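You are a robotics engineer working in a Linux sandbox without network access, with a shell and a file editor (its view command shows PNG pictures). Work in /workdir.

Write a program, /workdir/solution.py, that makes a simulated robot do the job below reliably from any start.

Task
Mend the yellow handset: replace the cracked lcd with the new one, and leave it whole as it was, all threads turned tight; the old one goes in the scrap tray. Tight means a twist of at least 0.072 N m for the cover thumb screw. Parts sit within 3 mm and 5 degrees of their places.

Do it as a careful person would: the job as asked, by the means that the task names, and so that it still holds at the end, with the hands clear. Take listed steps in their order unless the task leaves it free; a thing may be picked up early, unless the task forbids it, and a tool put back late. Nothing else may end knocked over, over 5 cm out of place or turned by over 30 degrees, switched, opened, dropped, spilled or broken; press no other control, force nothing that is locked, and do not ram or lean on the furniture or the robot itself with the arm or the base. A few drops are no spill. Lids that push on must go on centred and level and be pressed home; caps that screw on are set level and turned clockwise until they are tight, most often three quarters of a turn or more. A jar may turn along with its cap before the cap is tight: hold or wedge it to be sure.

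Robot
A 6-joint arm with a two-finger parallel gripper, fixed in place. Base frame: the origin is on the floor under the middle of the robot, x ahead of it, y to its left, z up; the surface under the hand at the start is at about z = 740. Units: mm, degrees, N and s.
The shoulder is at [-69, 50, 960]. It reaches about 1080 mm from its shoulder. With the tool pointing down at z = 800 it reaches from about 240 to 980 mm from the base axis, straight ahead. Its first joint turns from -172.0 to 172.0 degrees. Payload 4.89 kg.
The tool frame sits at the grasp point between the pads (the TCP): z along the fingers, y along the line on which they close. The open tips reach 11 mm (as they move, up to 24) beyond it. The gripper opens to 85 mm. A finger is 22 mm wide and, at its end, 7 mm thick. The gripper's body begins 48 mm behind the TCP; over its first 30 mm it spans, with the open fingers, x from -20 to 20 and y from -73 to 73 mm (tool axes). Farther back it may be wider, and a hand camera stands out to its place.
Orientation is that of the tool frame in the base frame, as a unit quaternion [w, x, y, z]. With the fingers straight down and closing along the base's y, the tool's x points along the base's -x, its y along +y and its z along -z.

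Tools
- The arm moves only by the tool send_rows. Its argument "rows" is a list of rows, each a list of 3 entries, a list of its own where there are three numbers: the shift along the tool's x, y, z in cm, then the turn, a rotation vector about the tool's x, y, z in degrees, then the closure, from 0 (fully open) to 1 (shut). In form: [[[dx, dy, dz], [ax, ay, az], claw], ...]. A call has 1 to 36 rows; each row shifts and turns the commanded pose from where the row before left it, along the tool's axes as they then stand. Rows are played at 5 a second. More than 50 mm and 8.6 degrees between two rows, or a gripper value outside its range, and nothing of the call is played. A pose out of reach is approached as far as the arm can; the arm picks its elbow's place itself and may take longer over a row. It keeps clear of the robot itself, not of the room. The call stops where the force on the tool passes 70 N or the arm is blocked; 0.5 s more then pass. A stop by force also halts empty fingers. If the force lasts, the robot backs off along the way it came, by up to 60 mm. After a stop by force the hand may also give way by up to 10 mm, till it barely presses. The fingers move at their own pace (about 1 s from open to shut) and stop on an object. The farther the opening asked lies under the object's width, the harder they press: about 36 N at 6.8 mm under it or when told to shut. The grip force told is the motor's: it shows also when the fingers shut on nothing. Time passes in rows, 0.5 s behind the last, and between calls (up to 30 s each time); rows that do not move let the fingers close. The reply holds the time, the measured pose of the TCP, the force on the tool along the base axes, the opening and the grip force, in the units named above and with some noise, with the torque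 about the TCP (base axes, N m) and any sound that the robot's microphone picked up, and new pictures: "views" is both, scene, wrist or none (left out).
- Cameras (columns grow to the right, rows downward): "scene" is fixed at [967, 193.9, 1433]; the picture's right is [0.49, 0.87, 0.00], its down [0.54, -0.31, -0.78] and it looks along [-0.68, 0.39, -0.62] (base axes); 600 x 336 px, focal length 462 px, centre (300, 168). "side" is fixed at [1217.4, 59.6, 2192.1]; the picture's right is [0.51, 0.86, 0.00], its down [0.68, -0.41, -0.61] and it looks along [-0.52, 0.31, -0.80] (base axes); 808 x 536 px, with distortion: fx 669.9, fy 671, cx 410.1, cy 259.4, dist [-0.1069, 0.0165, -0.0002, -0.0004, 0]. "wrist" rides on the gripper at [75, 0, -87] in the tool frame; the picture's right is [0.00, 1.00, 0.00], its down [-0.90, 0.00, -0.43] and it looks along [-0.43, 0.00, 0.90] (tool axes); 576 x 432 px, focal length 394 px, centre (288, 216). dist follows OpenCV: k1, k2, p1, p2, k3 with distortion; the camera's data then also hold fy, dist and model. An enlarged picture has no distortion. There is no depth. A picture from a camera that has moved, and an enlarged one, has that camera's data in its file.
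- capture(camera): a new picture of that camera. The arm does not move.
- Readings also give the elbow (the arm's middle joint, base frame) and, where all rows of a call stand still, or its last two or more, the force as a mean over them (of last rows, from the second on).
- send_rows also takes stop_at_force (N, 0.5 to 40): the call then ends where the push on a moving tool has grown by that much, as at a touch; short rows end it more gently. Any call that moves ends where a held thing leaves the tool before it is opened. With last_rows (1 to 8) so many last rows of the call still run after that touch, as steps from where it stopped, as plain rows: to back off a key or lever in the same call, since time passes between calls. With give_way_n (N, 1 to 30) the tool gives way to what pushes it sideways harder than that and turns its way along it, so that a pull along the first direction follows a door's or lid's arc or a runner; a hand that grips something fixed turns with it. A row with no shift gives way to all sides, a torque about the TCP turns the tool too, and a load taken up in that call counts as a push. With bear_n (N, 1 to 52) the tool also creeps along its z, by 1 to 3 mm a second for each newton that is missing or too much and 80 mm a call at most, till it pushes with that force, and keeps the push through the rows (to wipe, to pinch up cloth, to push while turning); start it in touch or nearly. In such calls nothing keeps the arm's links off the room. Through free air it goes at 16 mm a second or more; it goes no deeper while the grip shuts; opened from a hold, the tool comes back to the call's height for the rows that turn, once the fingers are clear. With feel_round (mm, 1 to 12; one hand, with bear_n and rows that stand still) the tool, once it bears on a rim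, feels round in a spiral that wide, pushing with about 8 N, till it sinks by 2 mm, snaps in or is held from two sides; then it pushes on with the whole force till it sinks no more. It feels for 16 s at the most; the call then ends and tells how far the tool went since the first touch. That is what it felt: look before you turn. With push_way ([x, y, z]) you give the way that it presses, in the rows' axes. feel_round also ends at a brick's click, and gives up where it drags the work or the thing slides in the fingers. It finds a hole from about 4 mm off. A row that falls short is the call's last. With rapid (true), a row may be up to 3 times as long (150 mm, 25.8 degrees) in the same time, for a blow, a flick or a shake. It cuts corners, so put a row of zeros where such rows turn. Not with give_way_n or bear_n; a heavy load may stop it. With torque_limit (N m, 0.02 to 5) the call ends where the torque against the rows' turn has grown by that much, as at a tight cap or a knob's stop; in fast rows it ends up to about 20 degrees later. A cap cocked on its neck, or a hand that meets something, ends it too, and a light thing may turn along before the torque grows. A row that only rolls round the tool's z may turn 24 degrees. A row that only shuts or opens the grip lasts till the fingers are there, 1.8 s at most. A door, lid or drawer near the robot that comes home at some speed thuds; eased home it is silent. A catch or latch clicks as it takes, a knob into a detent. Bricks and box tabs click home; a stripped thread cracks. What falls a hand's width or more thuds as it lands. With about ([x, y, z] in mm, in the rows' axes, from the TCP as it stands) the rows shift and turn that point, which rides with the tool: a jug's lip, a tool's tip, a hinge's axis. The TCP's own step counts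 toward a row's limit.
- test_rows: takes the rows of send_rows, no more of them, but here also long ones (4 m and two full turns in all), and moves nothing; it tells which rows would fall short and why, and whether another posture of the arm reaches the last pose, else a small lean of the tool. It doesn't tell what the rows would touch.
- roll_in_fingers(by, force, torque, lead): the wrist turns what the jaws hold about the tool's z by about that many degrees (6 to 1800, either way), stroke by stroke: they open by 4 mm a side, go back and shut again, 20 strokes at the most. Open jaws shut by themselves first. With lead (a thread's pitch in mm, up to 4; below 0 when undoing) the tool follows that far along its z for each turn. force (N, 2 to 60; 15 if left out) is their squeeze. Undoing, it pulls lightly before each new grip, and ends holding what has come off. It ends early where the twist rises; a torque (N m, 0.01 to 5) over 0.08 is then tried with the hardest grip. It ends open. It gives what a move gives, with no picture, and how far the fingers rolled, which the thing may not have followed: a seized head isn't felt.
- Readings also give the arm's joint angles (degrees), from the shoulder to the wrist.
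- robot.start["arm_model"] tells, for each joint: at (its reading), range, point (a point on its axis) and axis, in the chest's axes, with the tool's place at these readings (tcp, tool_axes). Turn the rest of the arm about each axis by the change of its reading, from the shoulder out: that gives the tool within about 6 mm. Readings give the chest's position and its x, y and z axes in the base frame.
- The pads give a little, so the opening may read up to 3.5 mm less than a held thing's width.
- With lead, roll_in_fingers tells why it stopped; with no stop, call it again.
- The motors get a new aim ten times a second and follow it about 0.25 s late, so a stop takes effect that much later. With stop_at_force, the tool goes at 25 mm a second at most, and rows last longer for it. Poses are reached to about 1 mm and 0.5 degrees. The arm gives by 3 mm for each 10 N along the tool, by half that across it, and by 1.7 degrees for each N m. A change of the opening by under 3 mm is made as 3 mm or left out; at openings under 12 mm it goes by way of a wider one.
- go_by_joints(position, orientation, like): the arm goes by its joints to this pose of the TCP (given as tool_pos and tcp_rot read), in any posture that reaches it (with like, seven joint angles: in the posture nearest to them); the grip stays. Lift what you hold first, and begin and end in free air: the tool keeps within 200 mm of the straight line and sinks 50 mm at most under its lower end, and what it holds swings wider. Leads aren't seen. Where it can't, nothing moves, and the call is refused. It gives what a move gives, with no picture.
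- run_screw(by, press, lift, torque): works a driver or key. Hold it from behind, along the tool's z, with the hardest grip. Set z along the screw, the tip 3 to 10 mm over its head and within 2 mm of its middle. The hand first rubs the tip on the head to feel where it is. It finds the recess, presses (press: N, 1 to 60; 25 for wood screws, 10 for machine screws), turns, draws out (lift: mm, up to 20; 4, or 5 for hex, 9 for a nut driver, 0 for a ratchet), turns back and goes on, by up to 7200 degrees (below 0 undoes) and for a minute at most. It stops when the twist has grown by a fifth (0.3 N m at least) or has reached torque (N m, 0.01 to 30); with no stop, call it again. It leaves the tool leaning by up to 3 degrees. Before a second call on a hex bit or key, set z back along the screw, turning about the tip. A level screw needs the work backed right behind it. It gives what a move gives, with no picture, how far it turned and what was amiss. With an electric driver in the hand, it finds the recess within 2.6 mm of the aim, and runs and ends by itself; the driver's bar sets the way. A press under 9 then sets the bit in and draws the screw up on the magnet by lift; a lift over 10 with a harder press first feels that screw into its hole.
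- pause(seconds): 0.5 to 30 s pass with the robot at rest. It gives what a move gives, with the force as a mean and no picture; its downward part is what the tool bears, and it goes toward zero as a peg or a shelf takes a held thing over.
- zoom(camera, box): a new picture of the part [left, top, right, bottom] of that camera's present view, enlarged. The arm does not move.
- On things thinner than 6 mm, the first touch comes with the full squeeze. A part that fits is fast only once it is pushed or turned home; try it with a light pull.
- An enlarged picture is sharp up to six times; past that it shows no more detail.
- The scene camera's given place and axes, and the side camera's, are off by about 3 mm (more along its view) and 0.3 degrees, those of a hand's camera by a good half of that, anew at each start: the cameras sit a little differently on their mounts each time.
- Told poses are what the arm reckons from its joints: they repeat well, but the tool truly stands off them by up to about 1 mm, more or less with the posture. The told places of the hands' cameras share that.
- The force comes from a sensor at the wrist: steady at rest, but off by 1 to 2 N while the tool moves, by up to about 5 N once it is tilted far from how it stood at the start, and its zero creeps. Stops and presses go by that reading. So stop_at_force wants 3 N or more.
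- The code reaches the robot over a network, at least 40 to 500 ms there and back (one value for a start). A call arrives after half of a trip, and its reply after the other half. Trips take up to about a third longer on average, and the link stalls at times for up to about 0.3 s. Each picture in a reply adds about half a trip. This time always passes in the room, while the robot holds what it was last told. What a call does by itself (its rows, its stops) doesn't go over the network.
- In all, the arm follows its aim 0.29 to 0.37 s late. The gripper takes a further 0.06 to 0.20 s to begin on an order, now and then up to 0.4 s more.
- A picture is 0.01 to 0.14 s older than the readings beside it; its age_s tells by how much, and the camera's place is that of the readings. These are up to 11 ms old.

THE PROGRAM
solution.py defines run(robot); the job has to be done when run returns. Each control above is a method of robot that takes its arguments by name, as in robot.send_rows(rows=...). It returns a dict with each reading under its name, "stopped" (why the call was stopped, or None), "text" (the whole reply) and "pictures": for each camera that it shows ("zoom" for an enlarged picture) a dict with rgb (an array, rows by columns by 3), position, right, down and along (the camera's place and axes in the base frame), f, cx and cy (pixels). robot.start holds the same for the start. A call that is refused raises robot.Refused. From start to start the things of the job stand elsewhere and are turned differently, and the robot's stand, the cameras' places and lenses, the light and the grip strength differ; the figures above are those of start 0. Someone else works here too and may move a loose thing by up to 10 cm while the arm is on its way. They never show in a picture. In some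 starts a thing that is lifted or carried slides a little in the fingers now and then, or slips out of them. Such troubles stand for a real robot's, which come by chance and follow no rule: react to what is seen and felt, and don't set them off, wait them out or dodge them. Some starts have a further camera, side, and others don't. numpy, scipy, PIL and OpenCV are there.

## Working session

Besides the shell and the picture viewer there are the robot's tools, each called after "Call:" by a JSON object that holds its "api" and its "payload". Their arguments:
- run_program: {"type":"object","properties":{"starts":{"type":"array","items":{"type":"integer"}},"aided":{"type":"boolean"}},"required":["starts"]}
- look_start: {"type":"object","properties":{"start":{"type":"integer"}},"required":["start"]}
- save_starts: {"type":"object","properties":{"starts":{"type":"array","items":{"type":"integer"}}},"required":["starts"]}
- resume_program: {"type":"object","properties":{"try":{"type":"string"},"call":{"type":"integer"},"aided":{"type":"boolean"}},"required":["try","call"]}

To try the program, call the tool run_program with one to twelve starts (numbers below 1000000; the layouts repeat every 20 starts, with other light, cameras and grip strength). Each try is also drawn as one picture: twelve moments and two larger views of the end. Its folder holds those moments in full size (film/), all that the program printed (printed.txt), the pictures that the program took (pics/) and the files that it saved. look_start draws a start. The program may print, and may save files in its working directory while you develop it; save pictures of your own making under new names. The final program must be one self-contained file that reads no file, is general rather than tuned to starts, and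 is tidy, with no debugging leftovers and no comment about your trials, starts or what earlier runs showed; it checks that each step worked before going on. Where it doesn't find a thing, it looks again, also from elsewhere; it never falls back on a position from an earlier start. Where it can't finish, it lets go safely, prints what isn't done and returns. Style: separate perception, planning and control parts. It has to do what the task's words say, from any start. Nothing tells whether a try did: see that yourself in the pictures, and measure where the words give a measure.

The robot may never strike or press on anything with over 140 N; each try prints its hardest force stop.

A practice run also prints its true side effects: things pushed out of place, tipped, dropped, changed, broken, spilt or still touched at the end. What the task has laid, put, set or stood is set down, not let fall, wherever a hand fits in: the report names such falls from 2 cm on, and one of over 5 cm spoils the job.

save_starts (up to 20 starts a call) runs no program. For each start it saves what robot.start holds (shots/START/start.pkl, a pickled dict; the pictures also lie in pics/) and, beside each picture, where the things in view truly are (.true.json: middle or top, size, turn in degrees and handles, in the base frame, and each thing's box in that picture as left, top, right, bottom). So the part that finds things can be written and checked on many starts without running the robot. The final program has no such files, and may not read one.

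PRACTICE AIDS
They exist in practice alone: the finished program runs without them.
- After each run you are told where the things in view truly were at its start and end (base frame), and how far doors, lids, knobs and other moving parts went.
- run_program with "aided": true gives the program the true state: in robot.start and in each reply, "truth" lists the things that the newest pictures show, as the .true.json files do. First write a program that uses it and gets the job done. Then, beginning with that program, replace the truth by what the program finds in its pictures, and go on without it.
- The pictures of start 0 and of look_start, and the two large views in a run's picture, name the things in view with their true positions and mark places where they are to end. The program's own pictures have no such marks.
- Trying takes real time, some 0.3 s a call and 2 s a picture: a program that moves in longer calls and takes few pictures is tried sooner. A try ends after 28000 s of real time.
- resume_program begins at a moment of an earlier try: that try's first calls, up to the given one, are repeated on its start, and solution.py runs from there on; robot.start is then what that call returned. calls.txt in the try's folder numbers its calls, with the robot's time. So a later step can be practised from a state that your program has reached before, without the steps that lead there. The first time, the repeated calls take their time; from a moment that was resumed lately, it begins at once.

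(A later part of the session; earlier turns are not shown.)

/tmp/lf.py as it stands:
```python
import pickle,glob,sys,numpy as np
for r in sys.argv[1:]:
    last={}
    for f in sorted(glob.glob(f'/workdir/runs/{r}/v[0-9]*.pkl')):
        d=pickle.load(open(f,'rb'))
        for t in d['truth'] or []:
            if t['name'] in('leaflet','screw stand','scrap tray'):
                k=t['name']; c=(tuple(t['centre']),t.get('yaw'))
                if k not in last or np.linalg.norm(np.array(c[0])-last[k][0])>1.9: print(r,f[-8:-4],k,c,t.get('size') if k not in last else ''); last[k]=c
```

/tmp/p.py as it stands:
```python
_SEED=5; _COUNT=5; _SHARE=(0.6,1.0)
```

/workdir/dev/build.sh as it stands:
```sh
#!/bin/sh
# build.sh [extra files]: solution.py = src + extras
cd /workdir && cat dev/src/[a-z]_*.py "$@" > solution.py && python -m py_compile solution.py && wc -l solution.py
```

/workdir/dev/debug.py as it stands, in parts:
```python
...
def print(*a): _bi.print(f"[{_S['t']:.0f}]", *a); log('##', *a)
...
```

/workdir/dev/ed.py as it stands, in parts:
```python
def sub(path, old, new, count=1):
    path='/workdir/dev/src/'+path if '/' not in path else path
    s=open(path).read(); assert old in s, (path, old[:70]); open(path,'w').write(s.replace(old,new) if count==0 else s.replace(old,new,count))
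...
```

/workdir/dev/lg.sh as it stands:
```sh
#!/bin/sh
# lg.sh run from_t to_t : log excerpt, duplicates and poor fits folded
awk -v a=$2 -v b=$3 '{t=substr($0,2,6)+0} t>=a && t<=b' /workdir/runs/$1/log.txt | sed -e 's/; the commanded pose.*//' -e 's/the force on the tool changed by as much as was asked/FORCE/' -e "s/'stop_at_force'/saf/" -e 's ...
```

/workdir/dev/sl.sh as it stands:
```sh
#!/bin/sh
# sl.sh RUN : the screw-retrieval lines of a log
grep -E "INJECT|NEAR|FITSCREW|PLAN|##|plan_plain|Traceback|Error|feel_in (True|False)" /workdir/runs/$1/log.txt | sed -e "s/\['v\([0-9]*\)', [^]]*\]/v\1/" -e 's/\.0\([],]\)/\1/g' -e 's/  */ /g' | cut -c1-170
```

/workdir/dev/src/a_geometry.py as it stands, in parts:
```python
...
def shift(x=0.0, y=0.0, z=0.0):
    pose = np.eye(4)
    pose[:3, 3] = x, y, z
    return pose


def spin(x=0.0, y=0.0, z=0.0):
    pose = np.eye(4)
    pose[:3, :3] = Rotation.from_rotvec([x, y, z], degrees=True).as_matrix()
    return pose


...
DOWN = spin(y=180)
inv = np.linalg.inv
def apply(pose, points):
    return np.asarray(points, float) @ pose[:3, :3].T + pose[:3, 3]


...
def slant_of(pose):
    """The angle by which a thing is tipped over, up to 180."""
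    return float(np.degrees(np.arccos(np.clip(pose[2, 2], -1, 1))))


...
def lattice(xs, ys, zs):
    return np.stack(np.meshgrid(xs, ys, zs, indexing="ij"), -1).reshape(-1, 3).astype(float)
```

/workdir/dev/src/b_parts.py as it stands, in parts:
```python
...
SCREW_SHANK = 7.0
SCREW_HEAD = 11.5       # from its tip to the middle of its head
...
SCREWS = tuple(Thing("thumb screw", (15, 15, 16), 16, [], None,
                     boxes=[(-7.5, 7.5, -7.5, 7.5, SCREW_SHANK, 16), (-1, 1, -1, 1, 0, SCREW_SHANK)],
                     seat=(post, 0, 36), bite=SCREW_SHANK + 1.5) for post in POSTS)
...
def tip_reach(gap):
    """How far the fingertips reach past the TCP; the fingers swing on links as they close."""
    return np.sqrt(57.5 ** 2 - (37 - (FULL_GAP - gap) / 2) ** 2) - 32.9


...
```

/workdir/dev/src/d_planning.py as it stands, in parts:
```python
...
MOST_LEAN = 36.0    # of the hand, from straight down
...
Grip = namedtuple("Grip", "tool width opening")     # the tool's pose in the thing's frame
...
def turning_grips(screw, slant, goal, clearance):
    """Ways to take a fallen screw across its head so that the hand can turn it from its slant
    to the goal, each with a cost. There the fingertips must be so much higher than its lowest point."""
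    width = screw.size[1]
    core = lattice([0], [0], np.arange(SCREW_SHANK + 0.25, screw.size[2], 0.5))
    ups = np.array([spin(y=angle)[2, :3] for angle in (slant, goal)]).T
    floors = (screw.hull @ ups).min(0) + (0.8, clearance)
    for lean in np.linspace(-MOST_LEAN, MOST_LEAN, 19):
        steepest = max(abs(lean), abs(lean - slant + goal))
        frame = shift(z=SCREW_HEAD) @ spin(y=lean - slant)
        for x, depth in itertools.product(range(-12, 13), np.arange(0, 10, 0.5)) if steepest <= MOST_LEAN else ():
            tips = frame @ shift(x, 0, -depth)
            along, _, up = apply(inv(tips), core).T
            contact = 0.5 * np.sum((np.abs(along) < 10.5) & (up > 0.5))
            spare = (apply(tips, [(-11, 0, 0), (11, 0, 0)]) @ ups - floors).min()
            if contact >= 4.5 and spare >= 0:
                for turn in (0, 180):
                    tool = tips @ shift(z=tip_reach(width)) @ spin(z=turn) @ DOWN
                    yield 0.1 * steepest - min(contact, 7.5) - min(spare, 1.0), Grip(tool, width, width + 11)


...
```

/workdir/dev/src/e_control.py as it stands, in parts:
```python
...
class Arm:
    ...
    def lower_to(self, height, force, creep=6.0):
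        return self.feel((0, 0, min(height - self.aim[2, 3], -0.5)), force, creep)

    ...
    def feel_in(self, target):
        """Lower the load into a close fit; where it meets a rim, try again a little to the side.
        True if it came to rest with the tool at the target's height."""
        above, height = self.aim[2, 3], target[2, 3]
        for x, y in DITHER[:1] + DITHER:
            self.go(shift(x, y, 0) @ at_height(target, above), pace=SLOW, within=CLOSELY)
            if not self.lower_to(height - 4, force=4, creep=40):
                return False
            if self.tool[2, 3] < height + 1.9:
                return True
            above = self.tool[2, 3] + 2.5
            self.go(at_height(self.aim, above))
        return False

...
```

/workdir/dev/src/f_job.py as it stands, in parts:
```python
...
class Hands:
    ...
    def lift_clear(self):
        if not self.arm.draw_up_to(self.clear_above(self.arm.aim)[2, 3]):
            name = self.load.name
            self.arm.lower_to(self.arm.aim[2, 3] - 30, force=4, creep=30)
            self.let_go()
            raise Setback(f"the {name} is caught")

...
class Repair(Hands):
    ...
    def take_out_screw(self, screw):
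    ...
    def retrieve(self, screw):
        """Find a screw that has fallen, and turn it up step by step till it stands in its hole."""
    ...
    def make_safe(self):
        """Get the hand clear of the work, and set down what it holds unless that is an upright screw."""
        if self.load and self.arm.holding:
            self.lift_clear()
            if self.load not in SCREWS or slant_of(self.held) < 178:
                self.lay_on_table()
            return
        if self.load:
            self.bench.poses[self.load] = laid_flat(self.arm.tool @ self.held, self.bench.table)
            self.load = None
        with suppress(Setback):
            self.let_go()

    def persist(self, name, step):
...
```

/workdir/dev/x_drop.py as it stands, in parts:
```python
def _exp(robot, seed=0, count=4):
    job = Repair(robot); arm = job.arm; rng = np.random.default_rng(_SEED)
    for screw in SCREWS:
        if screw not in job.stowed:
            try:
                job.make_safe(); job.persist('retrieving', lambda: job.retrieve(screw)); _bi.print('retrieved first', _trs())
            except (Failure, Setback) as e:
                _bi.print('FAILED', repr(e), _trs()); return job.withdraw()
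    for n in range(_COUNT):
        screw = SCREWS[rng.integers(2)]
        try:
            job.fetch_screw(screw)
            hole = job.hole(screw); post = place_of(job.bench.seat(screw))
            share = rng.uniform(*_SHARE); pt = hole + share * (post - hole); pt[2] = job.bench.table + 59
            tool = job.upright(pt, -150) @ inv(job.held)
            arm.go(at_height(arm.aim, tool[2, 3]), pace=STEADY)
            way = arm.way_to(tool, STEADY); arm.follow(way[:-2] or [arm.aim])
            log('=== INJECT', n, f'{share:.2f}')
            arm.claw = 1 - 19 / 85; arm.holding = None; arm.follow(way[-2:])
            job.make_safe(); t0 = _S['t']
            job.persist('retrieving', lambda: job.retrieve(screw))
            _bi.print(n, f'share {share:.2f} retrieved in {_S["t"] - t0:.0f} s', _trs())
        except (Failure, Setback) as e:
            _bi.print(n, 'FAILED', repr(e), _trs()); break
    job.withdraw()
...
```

Call:
{"api": "resume_program", "payload": {"try": "033_start43", "call": 246, "aided": true}}

```text
start 43: the program ran to its end; ended at 2232 s after 708 calls; force stops 0; side effects: none; picture: runs/035_start43/film.png
truly, at the start (base frame, mm): new lcd middle [23.0, 630.0, 742.0], turned -123.0 degrees; handset chassis middle [103.0, 753.0, 768.0], turned -45.0 degrees; handset back cover middle [103.0, 753.0, 778.0], turned -45.0 degrees; handset front cover middle [103.0, 753.0, 770.0], turned -45.0 degrees; cover thumb screw middle [63.0, 793.0, 784.0], turned -45.0 degrees; cover thumb screw middle [140.0, 716.0, 784.0], turned -45.0 degrees; scrap top [325.0, 693.0, 744.0], turned -45.0 degrees
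truly, at the end (base frame, mm): new lcd middle [23.0, 630.0, 742.0], turned -123.0 degrees; handset chassis middle [103.0, 753.0, 768.0], turned -45.0 degrees; handset back cover middle [102.0, 753.0, 778.0], turned -45.0 degrees; handset front cover middle [103.0, 753.0, 770.0], turned -45.0 degrees; cover thumb screw middle [213.0, 843.0, 746.0], turned -10.0 degrees; cover thumb screw middle [173.0, 846.0, 753.0], turned -180.0 degrees; scrap top [325.0, 693.0, 744.0], turned -45.0 degrees; screw stand middle [185.0, 835.0, 746.0], turned -45.0 degrees; leaflet middle [419.0, 877.0, 873.0], turned -37.0 degrees; scrap tray middle [325.0, 693.0, 752.0], turned -45.0 degrees; parts rest middle [226.0, 608.0, 746.0], turned -45.0 degrees; parts rest middle [25.0, 958.0, 746.0], turned -45.0 degrees
retrieved first [([172.0, 846.0, 753.0], 0), ([196.0, 822.0, 753.0], 0)]
[1226] While retrieving: it slipped out of the fingers.
0 share 0.92 retrieved in 315 s [([172.0, 846.0, 753.0], 0), ([197.0, 824.0, 753.0], 0)]
1 share 0.81 retrieved in 110 s [([172.0, 846.0, 753.0], 0), ([197.0, 824.0, 753.0], 0)]
2 share 0.62 retrieved in 111 s [([172.0, 846.0, 753.0], 0), ([197.0, 823.0, 753.0], 0)]
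[1864] While retrieving: the thumb screw does not go into its place.
[1868] While retrieving: it slipped out of the fingers.
3 share 0.75 retrieved in 438 s [([213.0, 843.0, 746.0], 48), ([173.0, 846.0, 753.0], 0)]
4 FAILED Setback('the fingers did not get hold of the thumb screw') [([213.0, 843.0, 746.0], 48), ([173.0, 846.0, 753.0], 0)]
```

```bash
cd /workdir; python /tmp/lf.py 035_start43; sh dev/sl.sh 035_start43 | awk '{t=substr($0,2,6)+0} t>1100' | grep -v "FITSCREW v[0-9]* 0.[2-5]" | cut -c1-160
```

```text
035_start43 v061 screw stand ((184.0, 834.0, 746.0), -45.0) [60.0, 30.0, 12.0]
035_start43 v061 scrap tray ((325.0, 693.0, 752.0), -45.0) [110.0, 100.0, 24.0]
035_start43 v061 leaflet ((417.0, 876.0, 873.0), -37.0) [420.0, 193.0, 265.0]
035_start43 v163 leaflet ((419.0, 877.0, 873.0), -37.0) 
[1101.4 c493] seek v209 0.76 [188.69 791.11 746.82] [-0.99 0.13 0. ] NEAR
[1130.8 c502] FITSCREW v211 0.80 [191.14 790.3 747.9 ] slant 88 heading 170 truth [([172, 846, 753], 0), ([191, 790, 748], 90)]
[1130.8 c502] PLAN None
[1179.2 c519] seek v219 0.76 [102.13 610.07 746.82] [0.73 0.68 0. ] NEAR
[1190.8 c528] FITSCREW v221 0.73 [105.96 610.79 748.42] slant 90 heading -134 truth [([172, 846, 753], 0), ([106, 610, 748], 90)]
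[1190.8 c528] PLAN pick lean 20 place lean 20 [106.73 616.4 746.71] slant 50 heading -140
[1225.6 c536] ## While retrieving: it slipped out of the fingers.
[1245.2 c546] seek v229 0.75 [100.39 608.86 746.82] [0.73 0.68 0. ] NEAR
[1257.1 c555] FITSCREW v231 0.77 [101.43 611.78 748.42] slant 90 heading -134 truth [([172, 846, 753], 0), ([101, 611, 748], 90)]
[1257.1 c555] PLAN pick lean 20 place lean 20 [106.73 616.4 746.71] slant 50 heading -140
[1309.5 c572] seek v239 0.84 [105.78 616.98 746.82] [-0.57 -0.48 0.67] NEAR
[1321.1 c581] FITSCREW v241 0.77 [106.55 617.81 746.48] slant 48 heading -147 truth [([172, 846, 753], 0), ([106, 618, 746], 49)]
[1321.1 c581] PLAN pick lean 12 place lean 36 [196.95 823.2 755.41] slant 0 heading 80
[1360.0 c589] < feel_in False 
[1374.7 c593] < feel_in True 
[1389.3 c602] seek v249 0.86 [197.24 824.94 758.91] [0. 0. 1.] NEAR
[1400.9 c611] FITSCREW v251 0.83 [197.27 823.98 753.82] slant 4 heading -98 truth [([172, 846, 753], 0), ([197, 824, 753], 0)]
[1440.3 c625] === INJECT 1 0.81
[1460.0 c638] seek v264 0.76 [171.34 769.82 746.82] [0. 0. 1.] NEAR
[1478.2 c647] FITSCREW v266 0.85 [169.34 769.82 748.12] slant 0 heading -0 truth [([172, 846, 753], 0), ([169, 770, 748], 0)]
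[1478.2 c647] PLAN pick lean 0 place lean 0 [197.11 823.25 755.42] slant 0 heading 40
[1515.1 c656] < feel_in False 
[1529.7 c660] < feel_in True 
[1542.4 c669] seek v274 0.84 [197.11 824.8 758.92] [0. 0. 1.] NEAR
[1554.3 c678] FITSCREW v276 0.86 [197.11 823.8 753.22] slant 0 heading -0 truth [([172, 846, 753], 0), ([197, 824, 753], 0)]
[1594.1 c692] === INJECT 2 0.62
[1614.0 c705] seek v289 0.80 [180.91 787.66 746.82] [0. 0. 1.] NEAR
[1632.2 c714] FITSCREW v291 0.79 [178.51 788.26 748.32] slant 0 heading -0 truth [([172, 846, 753], 0), ([178, 788, 748], 0)]
[1632.2 c714] PLAN pick lean 0 place lean 0 [196.96 823.17 755.42] slant 0 heading 40
[1670.6 c723] < feel_in False 
[1685.2 c727] < feel_in True 
[1697.9 c736] seek v299 0.82 [197.04 824.45 758.93] [0. 0. 1.] NEAR
[1709.6 c745] FITSCREW v301 0.84 [197.3 823.56 753.23] slant 2 heading -120 truth [([172, 846, 753], 0), ([197, 823, 753], 0)]
[1752.3 c759] === INJECT 3 0.75
[1772.3 c772] seek v314 0.66 [118.71 818.53 746.82] [0. 0. 1.] NEAR
[1789.0 c781] FITSCREW v316 0.77 [116.51 819.13 747.92] slant 0 heading -0 truth [([116, 819, 748], 0), ([197, 823, 753], 0)]
[1789.0 c781] PLAN pick lean 0 place lean 0 [172.6 846.6 755.43] slant 0 heading 140
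[1829.2 c790] < feel_in False 
[1843.6 c794] < feel_in False 
[1858.0 c798] < feel_in False 
[1864.0 c799] ## While retrieving: the thumb screw does not go into its place.
[1868.2 c801] ## While retrieving: it slipped out of the fingers.
[1882.7 c813] seek v327 0.53 [213.31 846.83 746.82] [0.31 0.95 0. ] NEAR
[1882.7 c814] seek v328 0.62 [209.84 800.86 746.82] [0. 0. 1.] NEAR
[1882.7 c818] seek v332 0.59 [218.26 843.3 746.82] [0.74 0. 0.67] NEAR
[1923.1 c838] FITSCREW v345 0.86 [209.24 799.86 748.92] slant 180 heading -180 truth [([213, 843, 746], 48), ([209, 800, 748], 180)]
[1923.1 c838] PLAN None
[1979.3 c855] seek v353 0.81 [111.93 620.53 746.82] [0. 0. 1.] NEAR
[1991.5 c864] FITSCREW v355 0.81 [111.53 619.93 748.72] slant 180 heading -180 truth [([213, 843, 746], 48), ([111, 620, 748], 180)]
[1991.5 c864] PLAN pick lean 36 place lean 34 [112.73 627.75 753.1 ] slant 110 heading 80
[2046.1 c881] seek v363 0.76 [114.82 627.03 746.82] [-0.19 -0.98 0. ] NEAR
[2058.4 c890] FITSCREW v365 0.78 [112.86 623.78 746.82] slant 90 heading 81 truth [([213, 843, 746], 48), ([113, 624, 748], 90)]
[2058.4 c890] PLAN pick lean 20 place lean 20 [112.49 626.38 746.71] slant 50 heading 80
[2110.3 c907] seek v373 0.75 [113.8 628.32 746.82] [0.13 0.73 0.67] NEAR
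[2122.4 c916] FITSCREW v375 0.73 [112.29 626.13 746.48] slant 48 heading 83 truth [([213, 843, 746], 48), ([112, 626, 746], 49)]
[2122.4 c916] PLAN pick lean 20 place lean 28 [173.7 846.96 755.44] slant 0 heading 80
[2167.8 c925] < feel_in True 
[2182.3 c934] seek v383 0.85 [173.3 848.09 758.94] [0. 0. 1.] NEAR
[2194.5 c943] FITSCREW v385 0.80 [173.2 846.91 753.65] slant 4 heading -65 truth [([213, 843, 746], 48), ([173, 846, 753], 0)]
```

```bash
cd /workdir; sh dev/lg.sh 035_start43 1478 1535 | cut -c1-150 | tail -32; echo; sh dev/lg.sh 035_start43 1800 1872 | cut -c1-170 | grep -v "^.*[<>] \(check_load\|held\)"
```

```text
[1478.2 c647] < measure_screw [169.34 769.82 739.82] y-0.00 t0.0,0.0 
[1478.2 c647] < find_screw [169.34 769.82 739.82] y-0.00 t0.0,0.0 
[1478.2 c647] PLAN pick lean 0 place lean 0 [197.11 823.25 755.42] slant 0 heading 40
[1478.2 c647] > pick_fallen thumb screw Grip([-10. 0. 32.57] y-0.00 t0.0,-0.0 w15 o26)
[1489.8 c648] p=[161.8 762.8 801.9] e=[-0.5 0.1 -0.5] -0.2 r3 j6=27.6 F=[-0.6, 0.7, -1.6] Tz=0.01 gap=26.4 ff=0.1 
[1491.2 c649] p=[161.9 763.2 786.3] e=[-0.4 0.5 -0.1] -0.2 r3 j6=27.6 F=[-0.7, 0.9, -1.6] Tz=0.0 gap=26.4 ff=0.1 
[1493.9 c650] p=[162.6 763.4 772.4] e=[ 0.3 0.7 -0. ] -0.2 r10 {saf: 4} j6=27.5 F=[-1.0, 0.9, -0.7] Tz=0.03 gap=26.4 ff=0.0 
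[1495.5 c651] p=[162.6 763.4 772.5] e=[0.3 0.7 0.1] -0.2 r1 j6=27.5 F=[-0.6, 1.0, -0.1] Tz=0.02 gap=14.8 ff=36.2 
[1495.5 c651] > lift_clear
[1503.5 c652] p=[161.8 762.7 813.9] e=[-0.5 -0. -0.8] -0.2 r36 {saf: 4.5} j6=27.5 F=[-1.0, 0.7, -1.9] Tz=-0.01 gap=14.8 ff=36.8 
[1505.9 c653] p=[162. 762.9 821.9] e=[-0.3 0.2 -0.6] -0.2 r8 {saf: 4.5} j6=27.6 F=[-0.5, 0.6, -1.7] Tz=-0.02 gap=14.8 ff=36.8 
[1505.9 c653] > insert [197.11 823.25 747.42] y40.00 t0.0,0.0
[1508.1 c654] p=[190.3 817.5 800.9] e=[0.3 0.2 0.3] -0.1 r7 j6=31.8 F=[-0.9, 0.2, -0.9] Tz=0.0 gap=14.8 ff=36.7 
[1508.1 c654] > check_load
[1508.1 c654] < held [-9.3 0. 32.68] y-0.00 t0.0,0.0
[1508.1 c654] > feel_in [189.98 817.27 780.1 ] y40.00 t0.0,-0.0
[1509.1 c655] p=[190.2 817.5 801. ] e=[0.2 0.2 0.4] -0.1 r1 j6=31.8 F=[-1.2, 0.1, -0.8] Tz=0.01 gap=14.8 ff=37.1 
[1515.1 c656] p=[190.2 817.8 777.5] e=[0.2 0.5 1.4] -0.1 r26 {saf: 4} j6=31.8 F=[-1.2, 0.2, 1.8] Tz=0.01 gap=14.8 ff=37.1 
[1515.1 c656] < feel_in False 
[1515.1 c656] > lift_clear
[1521.1 c657] p=[190. 817.4 800.5] e=[-0. 0.1 -0.1] -0.1 r26 {saf: 4.5} j6=31.8 F=[-1.4, 1.1, -1.3] Tz=-0.01 gap=14.8 ff=36.6 
[1522.5 c658] p=[190. 817.4 800.3] e=[-0. 0.2 -0.3] -0.0 r3 j6=31.3 F=[-1.2, 0.5, -1.3] Tz=0.01 gap=14.8 ff=36.9 
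[1522.5 c658] > check_load
[1522.5 c658] < held [-9.3 0. 32.68] y-0.00 t0.0,0.0
[1522.5 c658] > feel_in [190.02 817.22 780.1 ] y40.40 t0.0,-0.0
[1523.5 c659] p=[190. 817.4 800.3] e=[-0. 0.2 -0.3] -0.0 r1 j6=31.3 F=[-1.2, 0.6, -1.2] Tz=0.0 gap=14.8 ff=37.4 
[1529.7 c660] p=[190. 817.3 777.3] e=[-0.1 0.1 1.2] 0.0 r26 {saf: 4} j6=31.3 F=[-1.4, 0.8, -0.2] Tz=-0.01 gap=14.8 ff=36.5 stopped in row 26: FORCE
[1529.7 c660] < feel_in True 
[1529.7 c660] > let_go
[1530.9 c661] p=[190. 817.3 777.2] e=[-0.1 0.1 -0.1] 0.0 r1 j6=31.3 F=[-1.3, 0.7, -0.5] Tz=0.0 gap=25.6 ff=0.1 
[1532.3 c662] p=[190. 817.3 807.7] e=[-0.1 0.1 0.4] 0.0 r3 j6=31.3 F=[-1.0, 0.6, -0.9] Tz=-0.01 gap=25.6 ff=0.2 
[1532.3 c662] > locate screw stand

[1803.8 c782] p=[126.7 819.3 801.5] e=[ 0.2 0.2 -0.9] -0.2 r19 j6=-103.8 F=[-0.8, 0.8, -0.6] Tz=0.02 gap=25.6 ff=0.0 
[1805.0 c783] p=[126.5 819.5 785.9] e=[-0. 0.4 -0.5] -0.3 r2 j6=-103.7 F=[-0.8, 0.5, -0.3] Tz=0.04 gap=25.6 ff=0.0 
[1807.8 c784] p=[126.4 819.3 772. ] e=[-0.1 0.1 -0.4] -0.3 r10 {saf: 4} j6=-103.7 F=[-1.5, 0.7, -0.2] Tz=0.04 gap=25.6 ff=0.0 
[1809.4 c785] p=[126.3 819.3 772. ] e=[-0.2 0.1 -0.4] -0.3 r1 j6=-103.7 F=[-1.4, 0.8, 0.0] Tz=0.03 gap=14.8 ff=37.1 
[1809.4 c785] > lift_clear
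[1817.4 c786] p=[126. 819.6 813.8] e=[-0.5 0.4 -0.4] -0.3 r36 {saf: 4.5} j6=-103.7 F=[-0.7, 1.3, -0.9] Tz=0.0 gap=14.8 ff=37.0 
[1819.8 c787] p=[125.7 819.3 821.8] e=[-0.8 0.1 -0.2] -0.3 r8 {saf: 4.5} j6=-103.7 F=[-1.1, 1.0, -1.0] Tz=0.02 gap=14.8 ff=36.9 
[1819.8 c787] > insert [172.6 846.6 747.43] y140.00 t0.0,0.0
[1822.2 c788] p=[180.1 840.8 799.6] e=[ 0. 0.5 -0.5] -0.2 r8 j6=-67.0 F=[-1.1, 0.6, 0.0] Tz=0.04 gap=14.8 ff=36.5 
[1822.2 c788] > feel_in [180.09 840.31 779.61] y140.00 t0.0,-0.0
[1823.2 c789] p=[180.1 840.8 799.7] e=[ 0. 0.5 -0.4] -0.1 r1 j6=-67.1 F=[-1.1, 0.8, 0.0] Tz=0.03 gap=14.8 ff=36.7 
[1829.2 c790] p=[180.3 840.7 777.1] e=[0.3 0.4 1.5] -0.1 r26 {saf: 4} j6=-67.1 F=[-1.1, 0.4, 2.4] Tz=0.02 gap=14.8 ff=36.7 
[1829.2 c790] < feel_in False 
[1829.2 c790] > lift_clear
[1835.2 c791] p=[180.2 840.4 799.7] e=[ 0.1 0.1 -0.4] -0.1 r26 {saf: 4.5} j6=-67.1 F=[-1.1, 0.9, -0.6] Tz=0.02 gap=14.8 ff=36.8 
[1836.6 c792] p=[180.2 840.4 799.6] e=[ 0.1 0. -0.5] -0.0 r3 j6=-67.6 F=[-0.9, 1.0, -0.8] Tz=0.02 gap=14.8 ff=36.5 
[1836.6 c792] > feel_in [180.14 840.37 779.61] y140.40 t-0.0,-0.0
[1837.5 c793] p=[180.2 840.4 799.6] e=[ 0.1 0. -0.5] -0.0 r1 j6=-67.6 F=[-1.1, 0.8, -0.7] Tz=0.02 gap=14.8 ff=36.5 
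[1843.6 c794] p=[180.2 841. 777.1] e=[0.1 0.6 1.5] 0.0 r26 {saf: 4} j6=-67.6 F=[-0.9, 1.1, 1.8] Tz=0.05 gap=14.8 ff=37.0 
[1843.6 c794] < feel_in False 
[1843.6 c794] > lift_clear
[1849.6 c795] p=[180.2 840.5 799.7] e=[ 0.1 0.1 -0.4] 0.0 r26 {saf: 4.5} j6=-67.6 F=[-1.1, 0.7, -0.6] Tz=0.03 gap=14.8 ff=37.2 
[1851.0 c796] p=[180.2 840.5 799.6] e=[ 0.1 0.2 -0.5] -0.2 r3 j6=-66.5 F=[-1.5, 0.8, -1.0] Tz=0.01 gap=14.8 ff=36.9 
[1851.0 c796] > feel_in [180.05 840.26 779.61] y139.60 t0.0,-0.0
[1852.0 c797] p=[180.2 840.5 799.6] e=[ 0.1 0.2 -0.5] -0.2 r1 j6=-66.6 F=[-1.4, 0.8, -1.0] Tz=0.02 gap=14.8 ff=36.7 
[1858.0 c798] p=[180.3 840.4 776.9] e=[0.3 0.1 1.3] -0.2 r26 {saf: 4} j6=-66.6 F=[-1.5, 1.3, 2.5] Tz=0.02 gap=14.8 ff=37.2 
[1858.0 c798] < feel_in False 
[1858.0 c798] > lift_clear
[1864.0 c799] p=[180.3 840.8 799.6] e=[ 0.2 0.5 -0.5] -0.2 r26 {saf: 4.5} j6=-66.6 F=[-0.6, 1.0, -1.0] Tz=0.02 gap=14.8 ff=36.7 
[1864.0 c799] ## While retrieving: the thumb screw does not go into its place.
[1864.0 c799] === STATE c799 step 4
[1864.0 c799] > make_safe
[1864.0 c799] > lift_clear
[1865.1 c800] p=[180.1 840.9 800.6] e=[0.1 0.6 0. ] -0.2 r2 {saf: 4.5} j6=-66.6 F=[-1.2, 0.9, -0.9] Tz=0.01 gap=14.8 ff=36.2 
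[1865.1 c800] > retrieve thumb screw
[1865.1 c800] > locate screw stand
[1868.2 c801] p=[167.1 830.2 836.2] e=[ 18.5 15.6 -20.7] 107.7 r25 j6=10.6 F=[-0.5, 1.0, -1.0] Tz=0.0 gap=0.0 ff=30.0 stopped in row 12: the held thing left the tool
[1868.2 c801] ## While retrieving: it slipped out of the fingers.
[1868.2 c801] === STATE c801 step 4
[1868.2 c801] > make_safe
[1868.2 c801] > let_go
[1869.6 c802] p=[167. 829.9 836.2] e=[-0.1 -0.3 0. ] 0.0 r1 j6=10.6 F=[-1.1, 0.8, -0.6] Tz=0.01 gap=10.8 ff=0.0 
[1871.2 c803] p=[167. 829.9 866.1] e=[-0.1 -0.2 -0.1] 0.0 r4 j6=10.6 F=[-0.8, 1.3, -0.3] Tz=0.01 gap=10.8 ff=0.0 
[1871.2 c803] > retrieve thumb screw
[1871.2 c803] > locate screw stand
```

```bash
cd /workdir; sh dev/lg.sh 035_start43 1190 1227 | cut -c1-170 | tail -14; cat > /tmp/tg.py <<'E'
exec(open('/workdir/dev/pt.py').read())
def tg(screw, slant, goal, clearance, M=(10.5,0.5,4.5), W=0.0):
    width = screw.size[1]
    core = lattice([0], [0], np.arange(SCREW_SHANK + 0.25, screw.size[2], 0.5))
    ups = np.array([spin(y=angle)[2, :3] for angle in (slant, goal)]).T
    floors = (screw.hull @ ups).min(0) + (0.8, clearance)
    for lean in np.linspace(-MOST_LEAN, MOST_LEAN, 19):
        steepest = max(abs(lean), abs(lean - slant + goal))
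        frame = shift(z=SCREW_HEAD) @ spin(y=lean - slant)
        for x, depth in itertools.product(range(-12, 13), np.arange(0, 10, 0.5)) if steepest <= MOST_LEAN else ():
            tips = frame @ shift(x, 0, -depth)
            along, _, up = apply(inv(tips), core).T
            contact = 0.5 * np.sum((np.abs(along) < M[0]) & (up > M[1]))
            spare = (apply(tips, [(-11, 0, 0), (11, 0, 0)]) @ ups - floors).min()
            if contact >= M[2] and spare >= 0:
                yield round(0.1 * steepest - min(contact, 7.5) - min(spare, 1.0)+W*abs(x),2), lean, x, depth, contact, round(spare,1), along[[0,-1]].round(1).tolist(), up[[0,-1]].round(1).tolist()
for case in ((180,110,-3),(90,50,.8),(48,0,5),(0,0,5)):
    for M,W in (((10.5,.5,4.5),0),((9.5,1,3.5),0.1),((9,1.2,3),0.1)):
        r=sorted(tg(SCREWS[0],*case,M,W),key=lambda e:e[0]); print(case,M,len(r),[float(v) if not isinstance(v,list) else v for v in r[0]] if r else None)
E
python /tmp/tg.py
```

```text
[1211.5 c531] p=[101. 606. 770.3] e=[ 0.3 0.7 -0.1] 0.2 r9 {saf: 4} j6=-150.1 F=[1.1, 0.8, -1.6] Tz=0.02 gap=26.0 ff=0.0 
[1213.1 c532] p=[100.9 605.9 770.3] e=[ 0.2 0.6 -0.1] 0.2 r1 j6=-150.1 F=[1.2, 0.8, -1.5] Tz=0.01 gap=14.8 ff=36.9 
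[1213.1 c532] > lift_clear
[1218.5 c533] p=[100.6 605.6 792.4] e=[-0.1 0.3 0.1] 0.2 r23 {saf: 4.5} j6=-150.1 F=[0.9, 1.4, -2.5] Tz=-0.02 gap=14.8 ff=36.2 
[1218.5 c533] > set_down [111.42 620.34 741.57] y-140.00 t0.0,50.0
[1220.9 c534] p=[113.8 623.2 800.1] e=[-0.1 0.8 0.8] 0.2 r8 j6=-152.7 F=[-2.2, 0.3, 0.1] Tz=0.09 gap=14.8 ff=37.1 
[1220.9 c534] > check_load
[1220.9 c534] < held [ 6.27 0. 26.74] y-0.00 t0.0,70.0
[1221.9 c535] p=[113.8 623.2 800. ] e=[-0.1 0.8 0.7] 0.2 r1 j6=-152.7 F=[-2.3, 0.4, 0.1] Tz=0.1 gap=14.8 ff=37.1 
[1225.6 c536] p=[114.9 624.5 773.2] e=[1. 2. 9.9] 0.1 r19 {saf: 3.5} j6=-152.8 F=[0.2, 1.3, 7.5] Tz=0.12 gap=0.0 ff=27.3 stopped in row 15: FORCE
[1225.6 c536] ## While retrieving: it slipped out of the fingers.
[1225.6 c536] === STATE c536 step 4
[1225.6 c536] > make_safe
[1225.6 c536] > let_go
(180, 110, -3) (10.5, 0.5, 4.5) 6 [-2.04, 36.0, -7.0, 1.5, 5.5, 0.1, [4.5, 9.5], [4.9, -1.9]]
(180, 110, -3) (9.5, 1, 3.5) 11 [-0.84, 36.0, -7.0, 1.5, 5.0, 0.1, [4.5, 9.5], [4.9, -1.9]]
(180, 110, -3) (9, 1.2, 3) 11 [-0.84, 36.0, -7.0, 1.5, 5.0, 0.1, [4.5, 9.5], [4.9, -1.9]]
(90, 50, 0.8) (10.5, 0.5, 4.5) 639 [-6.5, 20.0, -4.0, 1.5, 7.5, 1.3, [0.0, 8.0], [0.0, 3.0]]
(90, 50, 0.8) (9.5, 1, 3.5) 547 [-6.5, 20.0, 0.0, 2.0, 7.5, 1.1, [-4.0, 4.0], [0.5, 3.5]]
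(90, 50, 0.8) (9, 1.2, 3) 527 [-6.33, 20.0, -1.0, 2.5, 8.5, 0.9, [-3.0, 5.0], [1.0, 4.0]]
(48, 0, 5) (10.5, 0.5, 4.5) 303 [-4.9, 12.0, 6.0, 3.0, 7.5, 1.1, [-8.5, -3.5], [-0.4, 6.4]]
(48, 0, 5) (9.5, 1, 3.5) 384 [-4.03, 12.0, 6.0, 3.5, 7.5, 0.7, [-8.5, -3.5], [0.1, 6.9]]
(48, 0, 5) (9, 1.2, 3) 374 [-4.03, 12.0, 6.0, 3.5, 7.5, 0.7, [-8.5, -3.5], [0.1, 6.9]]
(0, 0, 5) (10.5, 0.5, 4.5) 2665 [-8.5, 0.0, -10.0, 3.5, 7.5, 3.0, [10.0, 10.0], [-0.8, 7.8]]
(0, 0, 5) (9.5, 1, 3.5) 2778 [-8.5, 0.0, 0.0, 4.0, 7.5, 2.5, [0.0, 0.0], [-0.2, 8.2]]
(0, 0, 5) (9, 1.2, 3) 2630 [-8.5, 0.0, 0.0, 4.0, 7.5, 2.5, [0.0, 0.0], [-0.2, 8.2]]
```

```bash
cd /workdir; python - <<'E'
exec(open('/workdir/dev/ed.py').read())
sub(D,'''            contact = 0.5 * np.sum((np.abs(along) < 10.5) & (up > 0.5))
            spare''','''            contact = 0.5 * np.sum((np.abs(along) < 9) & (up > 1.2))    # well inside the pad
            spare''')
sub(D,'''            if contact >= 4.5 and spare >= 0:
                for turn in (0, 180):
                    tool = tips @ shift(z=tip_reach(width)) @ spin(z=turn) @ DOWN
                    yield 0.1 * steepest - min(contact, 7.5) - min(spare, 1.0), Grip(tool, width, width + 11)
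''','''            if contact >= 3 and spare >= 0:
                cost = 0.1 * (steepest + abs(x)) - min(contact, 7.5) - min(spare, 1.0)
                for turn in (0, 180):
                    yield cost, Grip(tips @ shift(z=tip_reach(width)) @ spin(z=turn) @ DOWN, width, width + 11)
''')
sub(E,"self.lower_to(height - 4, force=4, creep=40)","self.lower_to(height - 6, force=4, creep=40)")
sub(F,'''        """Get the hand clear of the work, and set down what it holds unless that is an upright screw."""
        if self.load and self.arm.holding:
            self.lift_clear()
            if self.load not in SCREWS or slant_of(self.held) < 178:
''','''        """Get the hand clear of the work, and set down what it holds, unless that is a screw
        in line with the fingers."""
        if self.load and self.arm.holding:
            self.lift_clear()
            if self.load not in SCREWS or slant_of(self.held) < 178 or abs(self.held[0, 3]) > 2:
''')
s=open('/workdir/dev/x_drop.py').read()
s=s.replace("job.persist('retrieving', lambda: job.retrieve(screw))","job.persist('retrieving', lambda: job.take_out_screw(screw))")
open('/workdir/dev/x_drop.py','w').write(s)
E
grep -n "def take_out_screw" -A12 dev/src/f_job.py; echo "_SEED=7; _COUNT=6; _SHARE=(0.0,1.0)" > /tmp/p.py; grep STATE runs/026_start15/log.txt | head -6; sh dev/resume.sh 026_start15 $(grep "STATE.*step 4" runs/026_start15/log.txt | head -1 | sed 's/.*STATE c\([0-9]*\).*/\1/') /tmp/p.py dev/x_drop.py
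```

```text
453:    def take_out_screw(self, screw):
454-        self.locate(STAND)
455-        if self.on_post(screw):
456-            self.unscrew(screw)
457-        if self.load is screw:
458-            self.stow_screw(screw)
459-        else:
460-            self.retrieve(screw)
461-
462-    def fetch_screw(self, screw):
463-        """Take a screw from the stand. Two grips at right angles centre it in the fingers."""
464-        if screw not in self.stowed:
465-            self.retrieve(screw)
[   0.0 c0] === STATE c0 step 0
[  26.6 c13] === STATE c13 step 1
[  50.3 c23] === STATE c23 step 2
[ 154.8 c70] === STATE c70 step 3
[ 274.0 c122] === STATE c122 step 4
[ 309.5 c139] === STATE c139 step 5
2086 solution.py
```

Call:
{"api": "resume_program", "payload": {"try": "026_start15", "call": 122, "aided": true}}

```text
start 15: the program ran to its end; ended at 2227 s after 852 calls; force stops 0; side effects: none; picture: runs/036_start15/film.png
truly, at the start (base frame, mm): new lcd middle [465.0, 679.0, 742.0], turned 80.0 degrees; handset chassis middle [555.0, 610.0, 768.0], turned -90.0 degrees; handset back cover middle [555.0, 610.0, 778.0], turned -90.0 degrees; handset front cover middle [555.0, 610.0, 770.0], turned -90.0 degrees; cover thumb screw middle [555.0, 666.0, 784.0], turned -90.0 degrees; cover thumb screw middle [555.0, 557.0, 784.0], turned -90.0 degrees; scrap top [670.0, 410.0, 744.0], turned -90.0 degrees; replacement screen middle [628.0, 125.0, 753.0], turned -90.0 degrees; parts rest middle [625.0, 125.0, 746.0], turned -90.0 degrees; slim battery middle [715.0, 125.0, 754.0], turned -90.0 degrees; thumb nut middle [675.0, 0.0, 747.0], turned -90.0 degrees; open phone body middle [532.0, 125.0, 755.0], turned -90.0 degrees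; end stop middle [739.0, -28.0, 753.0], turned 0.0 degrees; end stop middle [739.0, -152.0, 753.0], turned 0.0 degrees; leaflet middle [914.0, -90.0, 873.0], turned -90.0 degrees; scrap tray middle [670.0, 410.0, 752.0], turned -90.0 degrees
truly, at the end (base frame, mm): new lcd middle [465.0, 679.0, 742.0], turned 80.0 degrees; handset chassis middle [555.0, 610.0, 768.0], turned -90.0 degrees; handset back cover middle [555.0, 610.0, 778.0], turned -90.0 degrees; handset front cover middle [555.0, 610.0, 770.0], turned -90.0 degrees; cover thumb screw middle [671.0, 627.0, 753.0], turned -156.0 degrees; cover thumb screw middle [670.0, 593.0, 753.0], turned -165.0 degrees; scrap top [670.0, 410.0, 744.0], turned -90.0 degrees; screw stand middle [671.0, 610.0, 746.0], turned -90.0 degrees; leaflet middle [906.0, 608.0, 873.0], turned -89.0 degrees; parts rest middle [645.0, 810.0, 746.0], turned -90.0 degrees; scrap tray middle [670.0, 410.0, 752.0], turned -90.0 degrees; parts rest middle [540.0, 420.0, 746.0], turned -90.0 degrees
0 share 0.90 retrieved in 238 s [([671.0, 628.0, 753.0], 0), ([670.0, 593.0, 753.0], 0)]
1 share 0.78 retrieved in 283 s [([671.0, 628.0, 753.0], 0), ([670.0, 593.0, 753.0], 0)]
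[995] While retrieving: it slipped out of the fingers.
2 share 0.30 retrieved in 379 s [([671.0, 628.0, 753.0], 0), ([669.0, 593.0, 753.0], 0)]
3 share 0.87 retrieved in 272 s [([670.0, 627.0, 753.0], 0), ([669.0, 593.0, 753.0], 0)]
4 share 0.82 retrieved in 342 s [([670.0, 627.0, 753.0], 0), ([670.0, 593.0, 753.0], 0)]
5 share 0.80 retrieved in 152 s [([671.0, 627.0, 753.0], 0), ([670.0, 593.0, 753.0], 0)]
```

```bash
cd /workdir; python /tmp/lf.py 036_start15; sh dev/sl.sh 036_start15 | grep -v "seek.* 0.[7-9].*NEAR" | sed -e 's/heading -*[0-9]* //' -e 's/truth.*//' | cut -c1-100 | awk '/FITSCREW v[0-9]* 0.[2-5]/{n++; if ($5+0>m) m=$5+0; next} {print} END{print n, "negatives", m}' | grep -v "PLAN pick\|feel_in True"; sh dev/lg.sh 036_start15 975 996 | cut -c1-170 | tail -8
```

```text
036_start15 v017 screw stand ((670.0, 610.0, 746.0), -90.0) [60.0, 30.0, 12.0]
036_start15 v017 scrap tray ((670.0, 410.0, 752.0), -90.0) [110.0, 100.0, 24.0]
036_start15 v017 leaflet ((906.0, 608.0, 873.0), -89.0) [420.0, 193.0, 265.0]
[ 308.9 c136] === INJECT 0 0.90
[ 356.1 c165] FITSCREW v032 0.80 [612.11 630.62 747.32] slant 90 
[ 356.1 c165] PLAN None
[ 424.8 c192] FITSCREW v042 0.76 [477.46 608.66 747.92] slant 90 
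[ 486.3 c219] FITSCREW v052 0.75 [471.88 605.72 746.58] slant 48 
[ 550.7 c247] FITSCREW v062 0.83 [670.55 592.42 752.86] slant 0 
[ 595.0 c261] === INJECT 1 0.78
[ 635.3 c287] FITSCREW v079 0.75 [648.46 584.41 748.02] slant 180 
[ 635.3 c287] PLAN None
[ 693.7 c313] FITSCREW v089 0.80 [467.43 581.52 748.22] slant 178 
[ 755.8 c339] FITSCREW v099 0.74 [468.67 586.14 747.32] slant 90 
[ 820.3 c366] FITSCREW v109 0.79 [468.72 587.11 746.18] slant 48 
[ 881.8 c393] FITSCREW v119 0.82 [670.47 592.75 753.06] slant 0 
[ 921.6 c407] === INJECT 2 0.30
[ 961.4 c433] FITSCREW v136 0.79 [694.29 600.4 748.22] slant 180 
[ 961.4 c433] PLAN None
[ 995.3 c439] ## While retrieving: it slipped out of the fingers.
[1028.1 c464] FITSCREW v151 0.83 [493.12 608.58 748.62] slant 180 
[1099.6 c491] FITSCREW v161 0.77 [486.07 617.8 748.42] slant 180 
[1169.8 c518] FITSCREW v171 0.76 [469.49 607.06 747.12] slant 90 
[1235.5 c545] FITSCREW v181 0.82 [467.6 600.87 746.18] slant 48 
[1304.2 c572] FITSCREW v191 0.83 [669.64 593.11 752.89] slant 0 
[1348.1 c586] === INJECT 3 0.87
[1433.0 c635] FITSCREW v227 0.80 [648.79 624.56 747.52] slant 90 
[1433.0 c635] PLAN None
[1493.5 c661] FITSCREW v237 0.75 [460.36 609.34 746.8 ] slant 88 
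[1558.0 c687] FITSCREW v247 0.76 [469.78 609.95 746.38] slant 48 
[1624.0 c713] FITSCREW v257 0.81 [670.34 626.27 752.31] slant 2 
[1668.1 c727] === INJECT 4 0.82
[1724.7 c761] FITSCREW v282 0.79 [670.1 569.5 748.42] slant 178 
[1724.7 c761] PLAN None
[1787.1 c787] FITSCREW v292 0.84 [467.18 565.7 748.42] slant 178 
[1836.5 c804] seek v300 0.66 [471.22 560.76 746.52] [-0.81 0.59 0. ] NEAR
[1889.3 c831] FITSCREW v317 0.78 [468.59 563.02 747.92] slant 90 
[1950.4 c857] FITSCREW v327 0.76 [468.03 570.5 746.29] slant 46 
[2013.9 c884] FITSCREW v337 0.81 [670.22 592.84 752.93] slant 0 
[2054.9 c898] === INJECT 5 0.80
[2147.8 c944] FITSCREW v367 0.79 [610.38 647.33 747.62] slant 0 
[2210.9 c971] FITSCREW v377 0.83 [671.24 626.47 753.14] slant 2 
4 negatives 0.48
[ 991.7 c438] > plan_spot thumb screw [ 5.81 -0. 9.48] y-0.00 t0.0,-0.0 [693.81 600.79 783.61] y-0.11 t-0.1,-0.1
[ 991.7 c438] < plan_spot [466.97 605.6 739.52] y-89.78 t0.0,0.0 
[ 991.7 c438] > set_down [466.97 605.6 739.52] y90.22 t0.0,-0.0
[ 995.3 c439] p=[465.9 599.3 798.8] e=[-1.1 -0.5 11.8] 0.1 r16 j6=135.1 F=[0.3, -0.3, -0.3] Tz=-0.02 gap=0.0 ff=31.0 stopped in row 16: the held thing left the tool
[ 995.3 c439] ## While retrieving: it slipped out of the fingers.
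[ 995.3 c439] === STATE c439 step 4
[ 995.3 c439] > make_safe
[ 995.3 c439] > let_go
```

```bash
cd /workdir; cp -r dev/src dev/src_037; sh dev/build.sh dev/debug.py; df -h /workdir | tail -1; du -sh runs
```

```text
2038 solution.py
/dev/vda        252G  6.2G   75G   8% /
4.8G	runs
```

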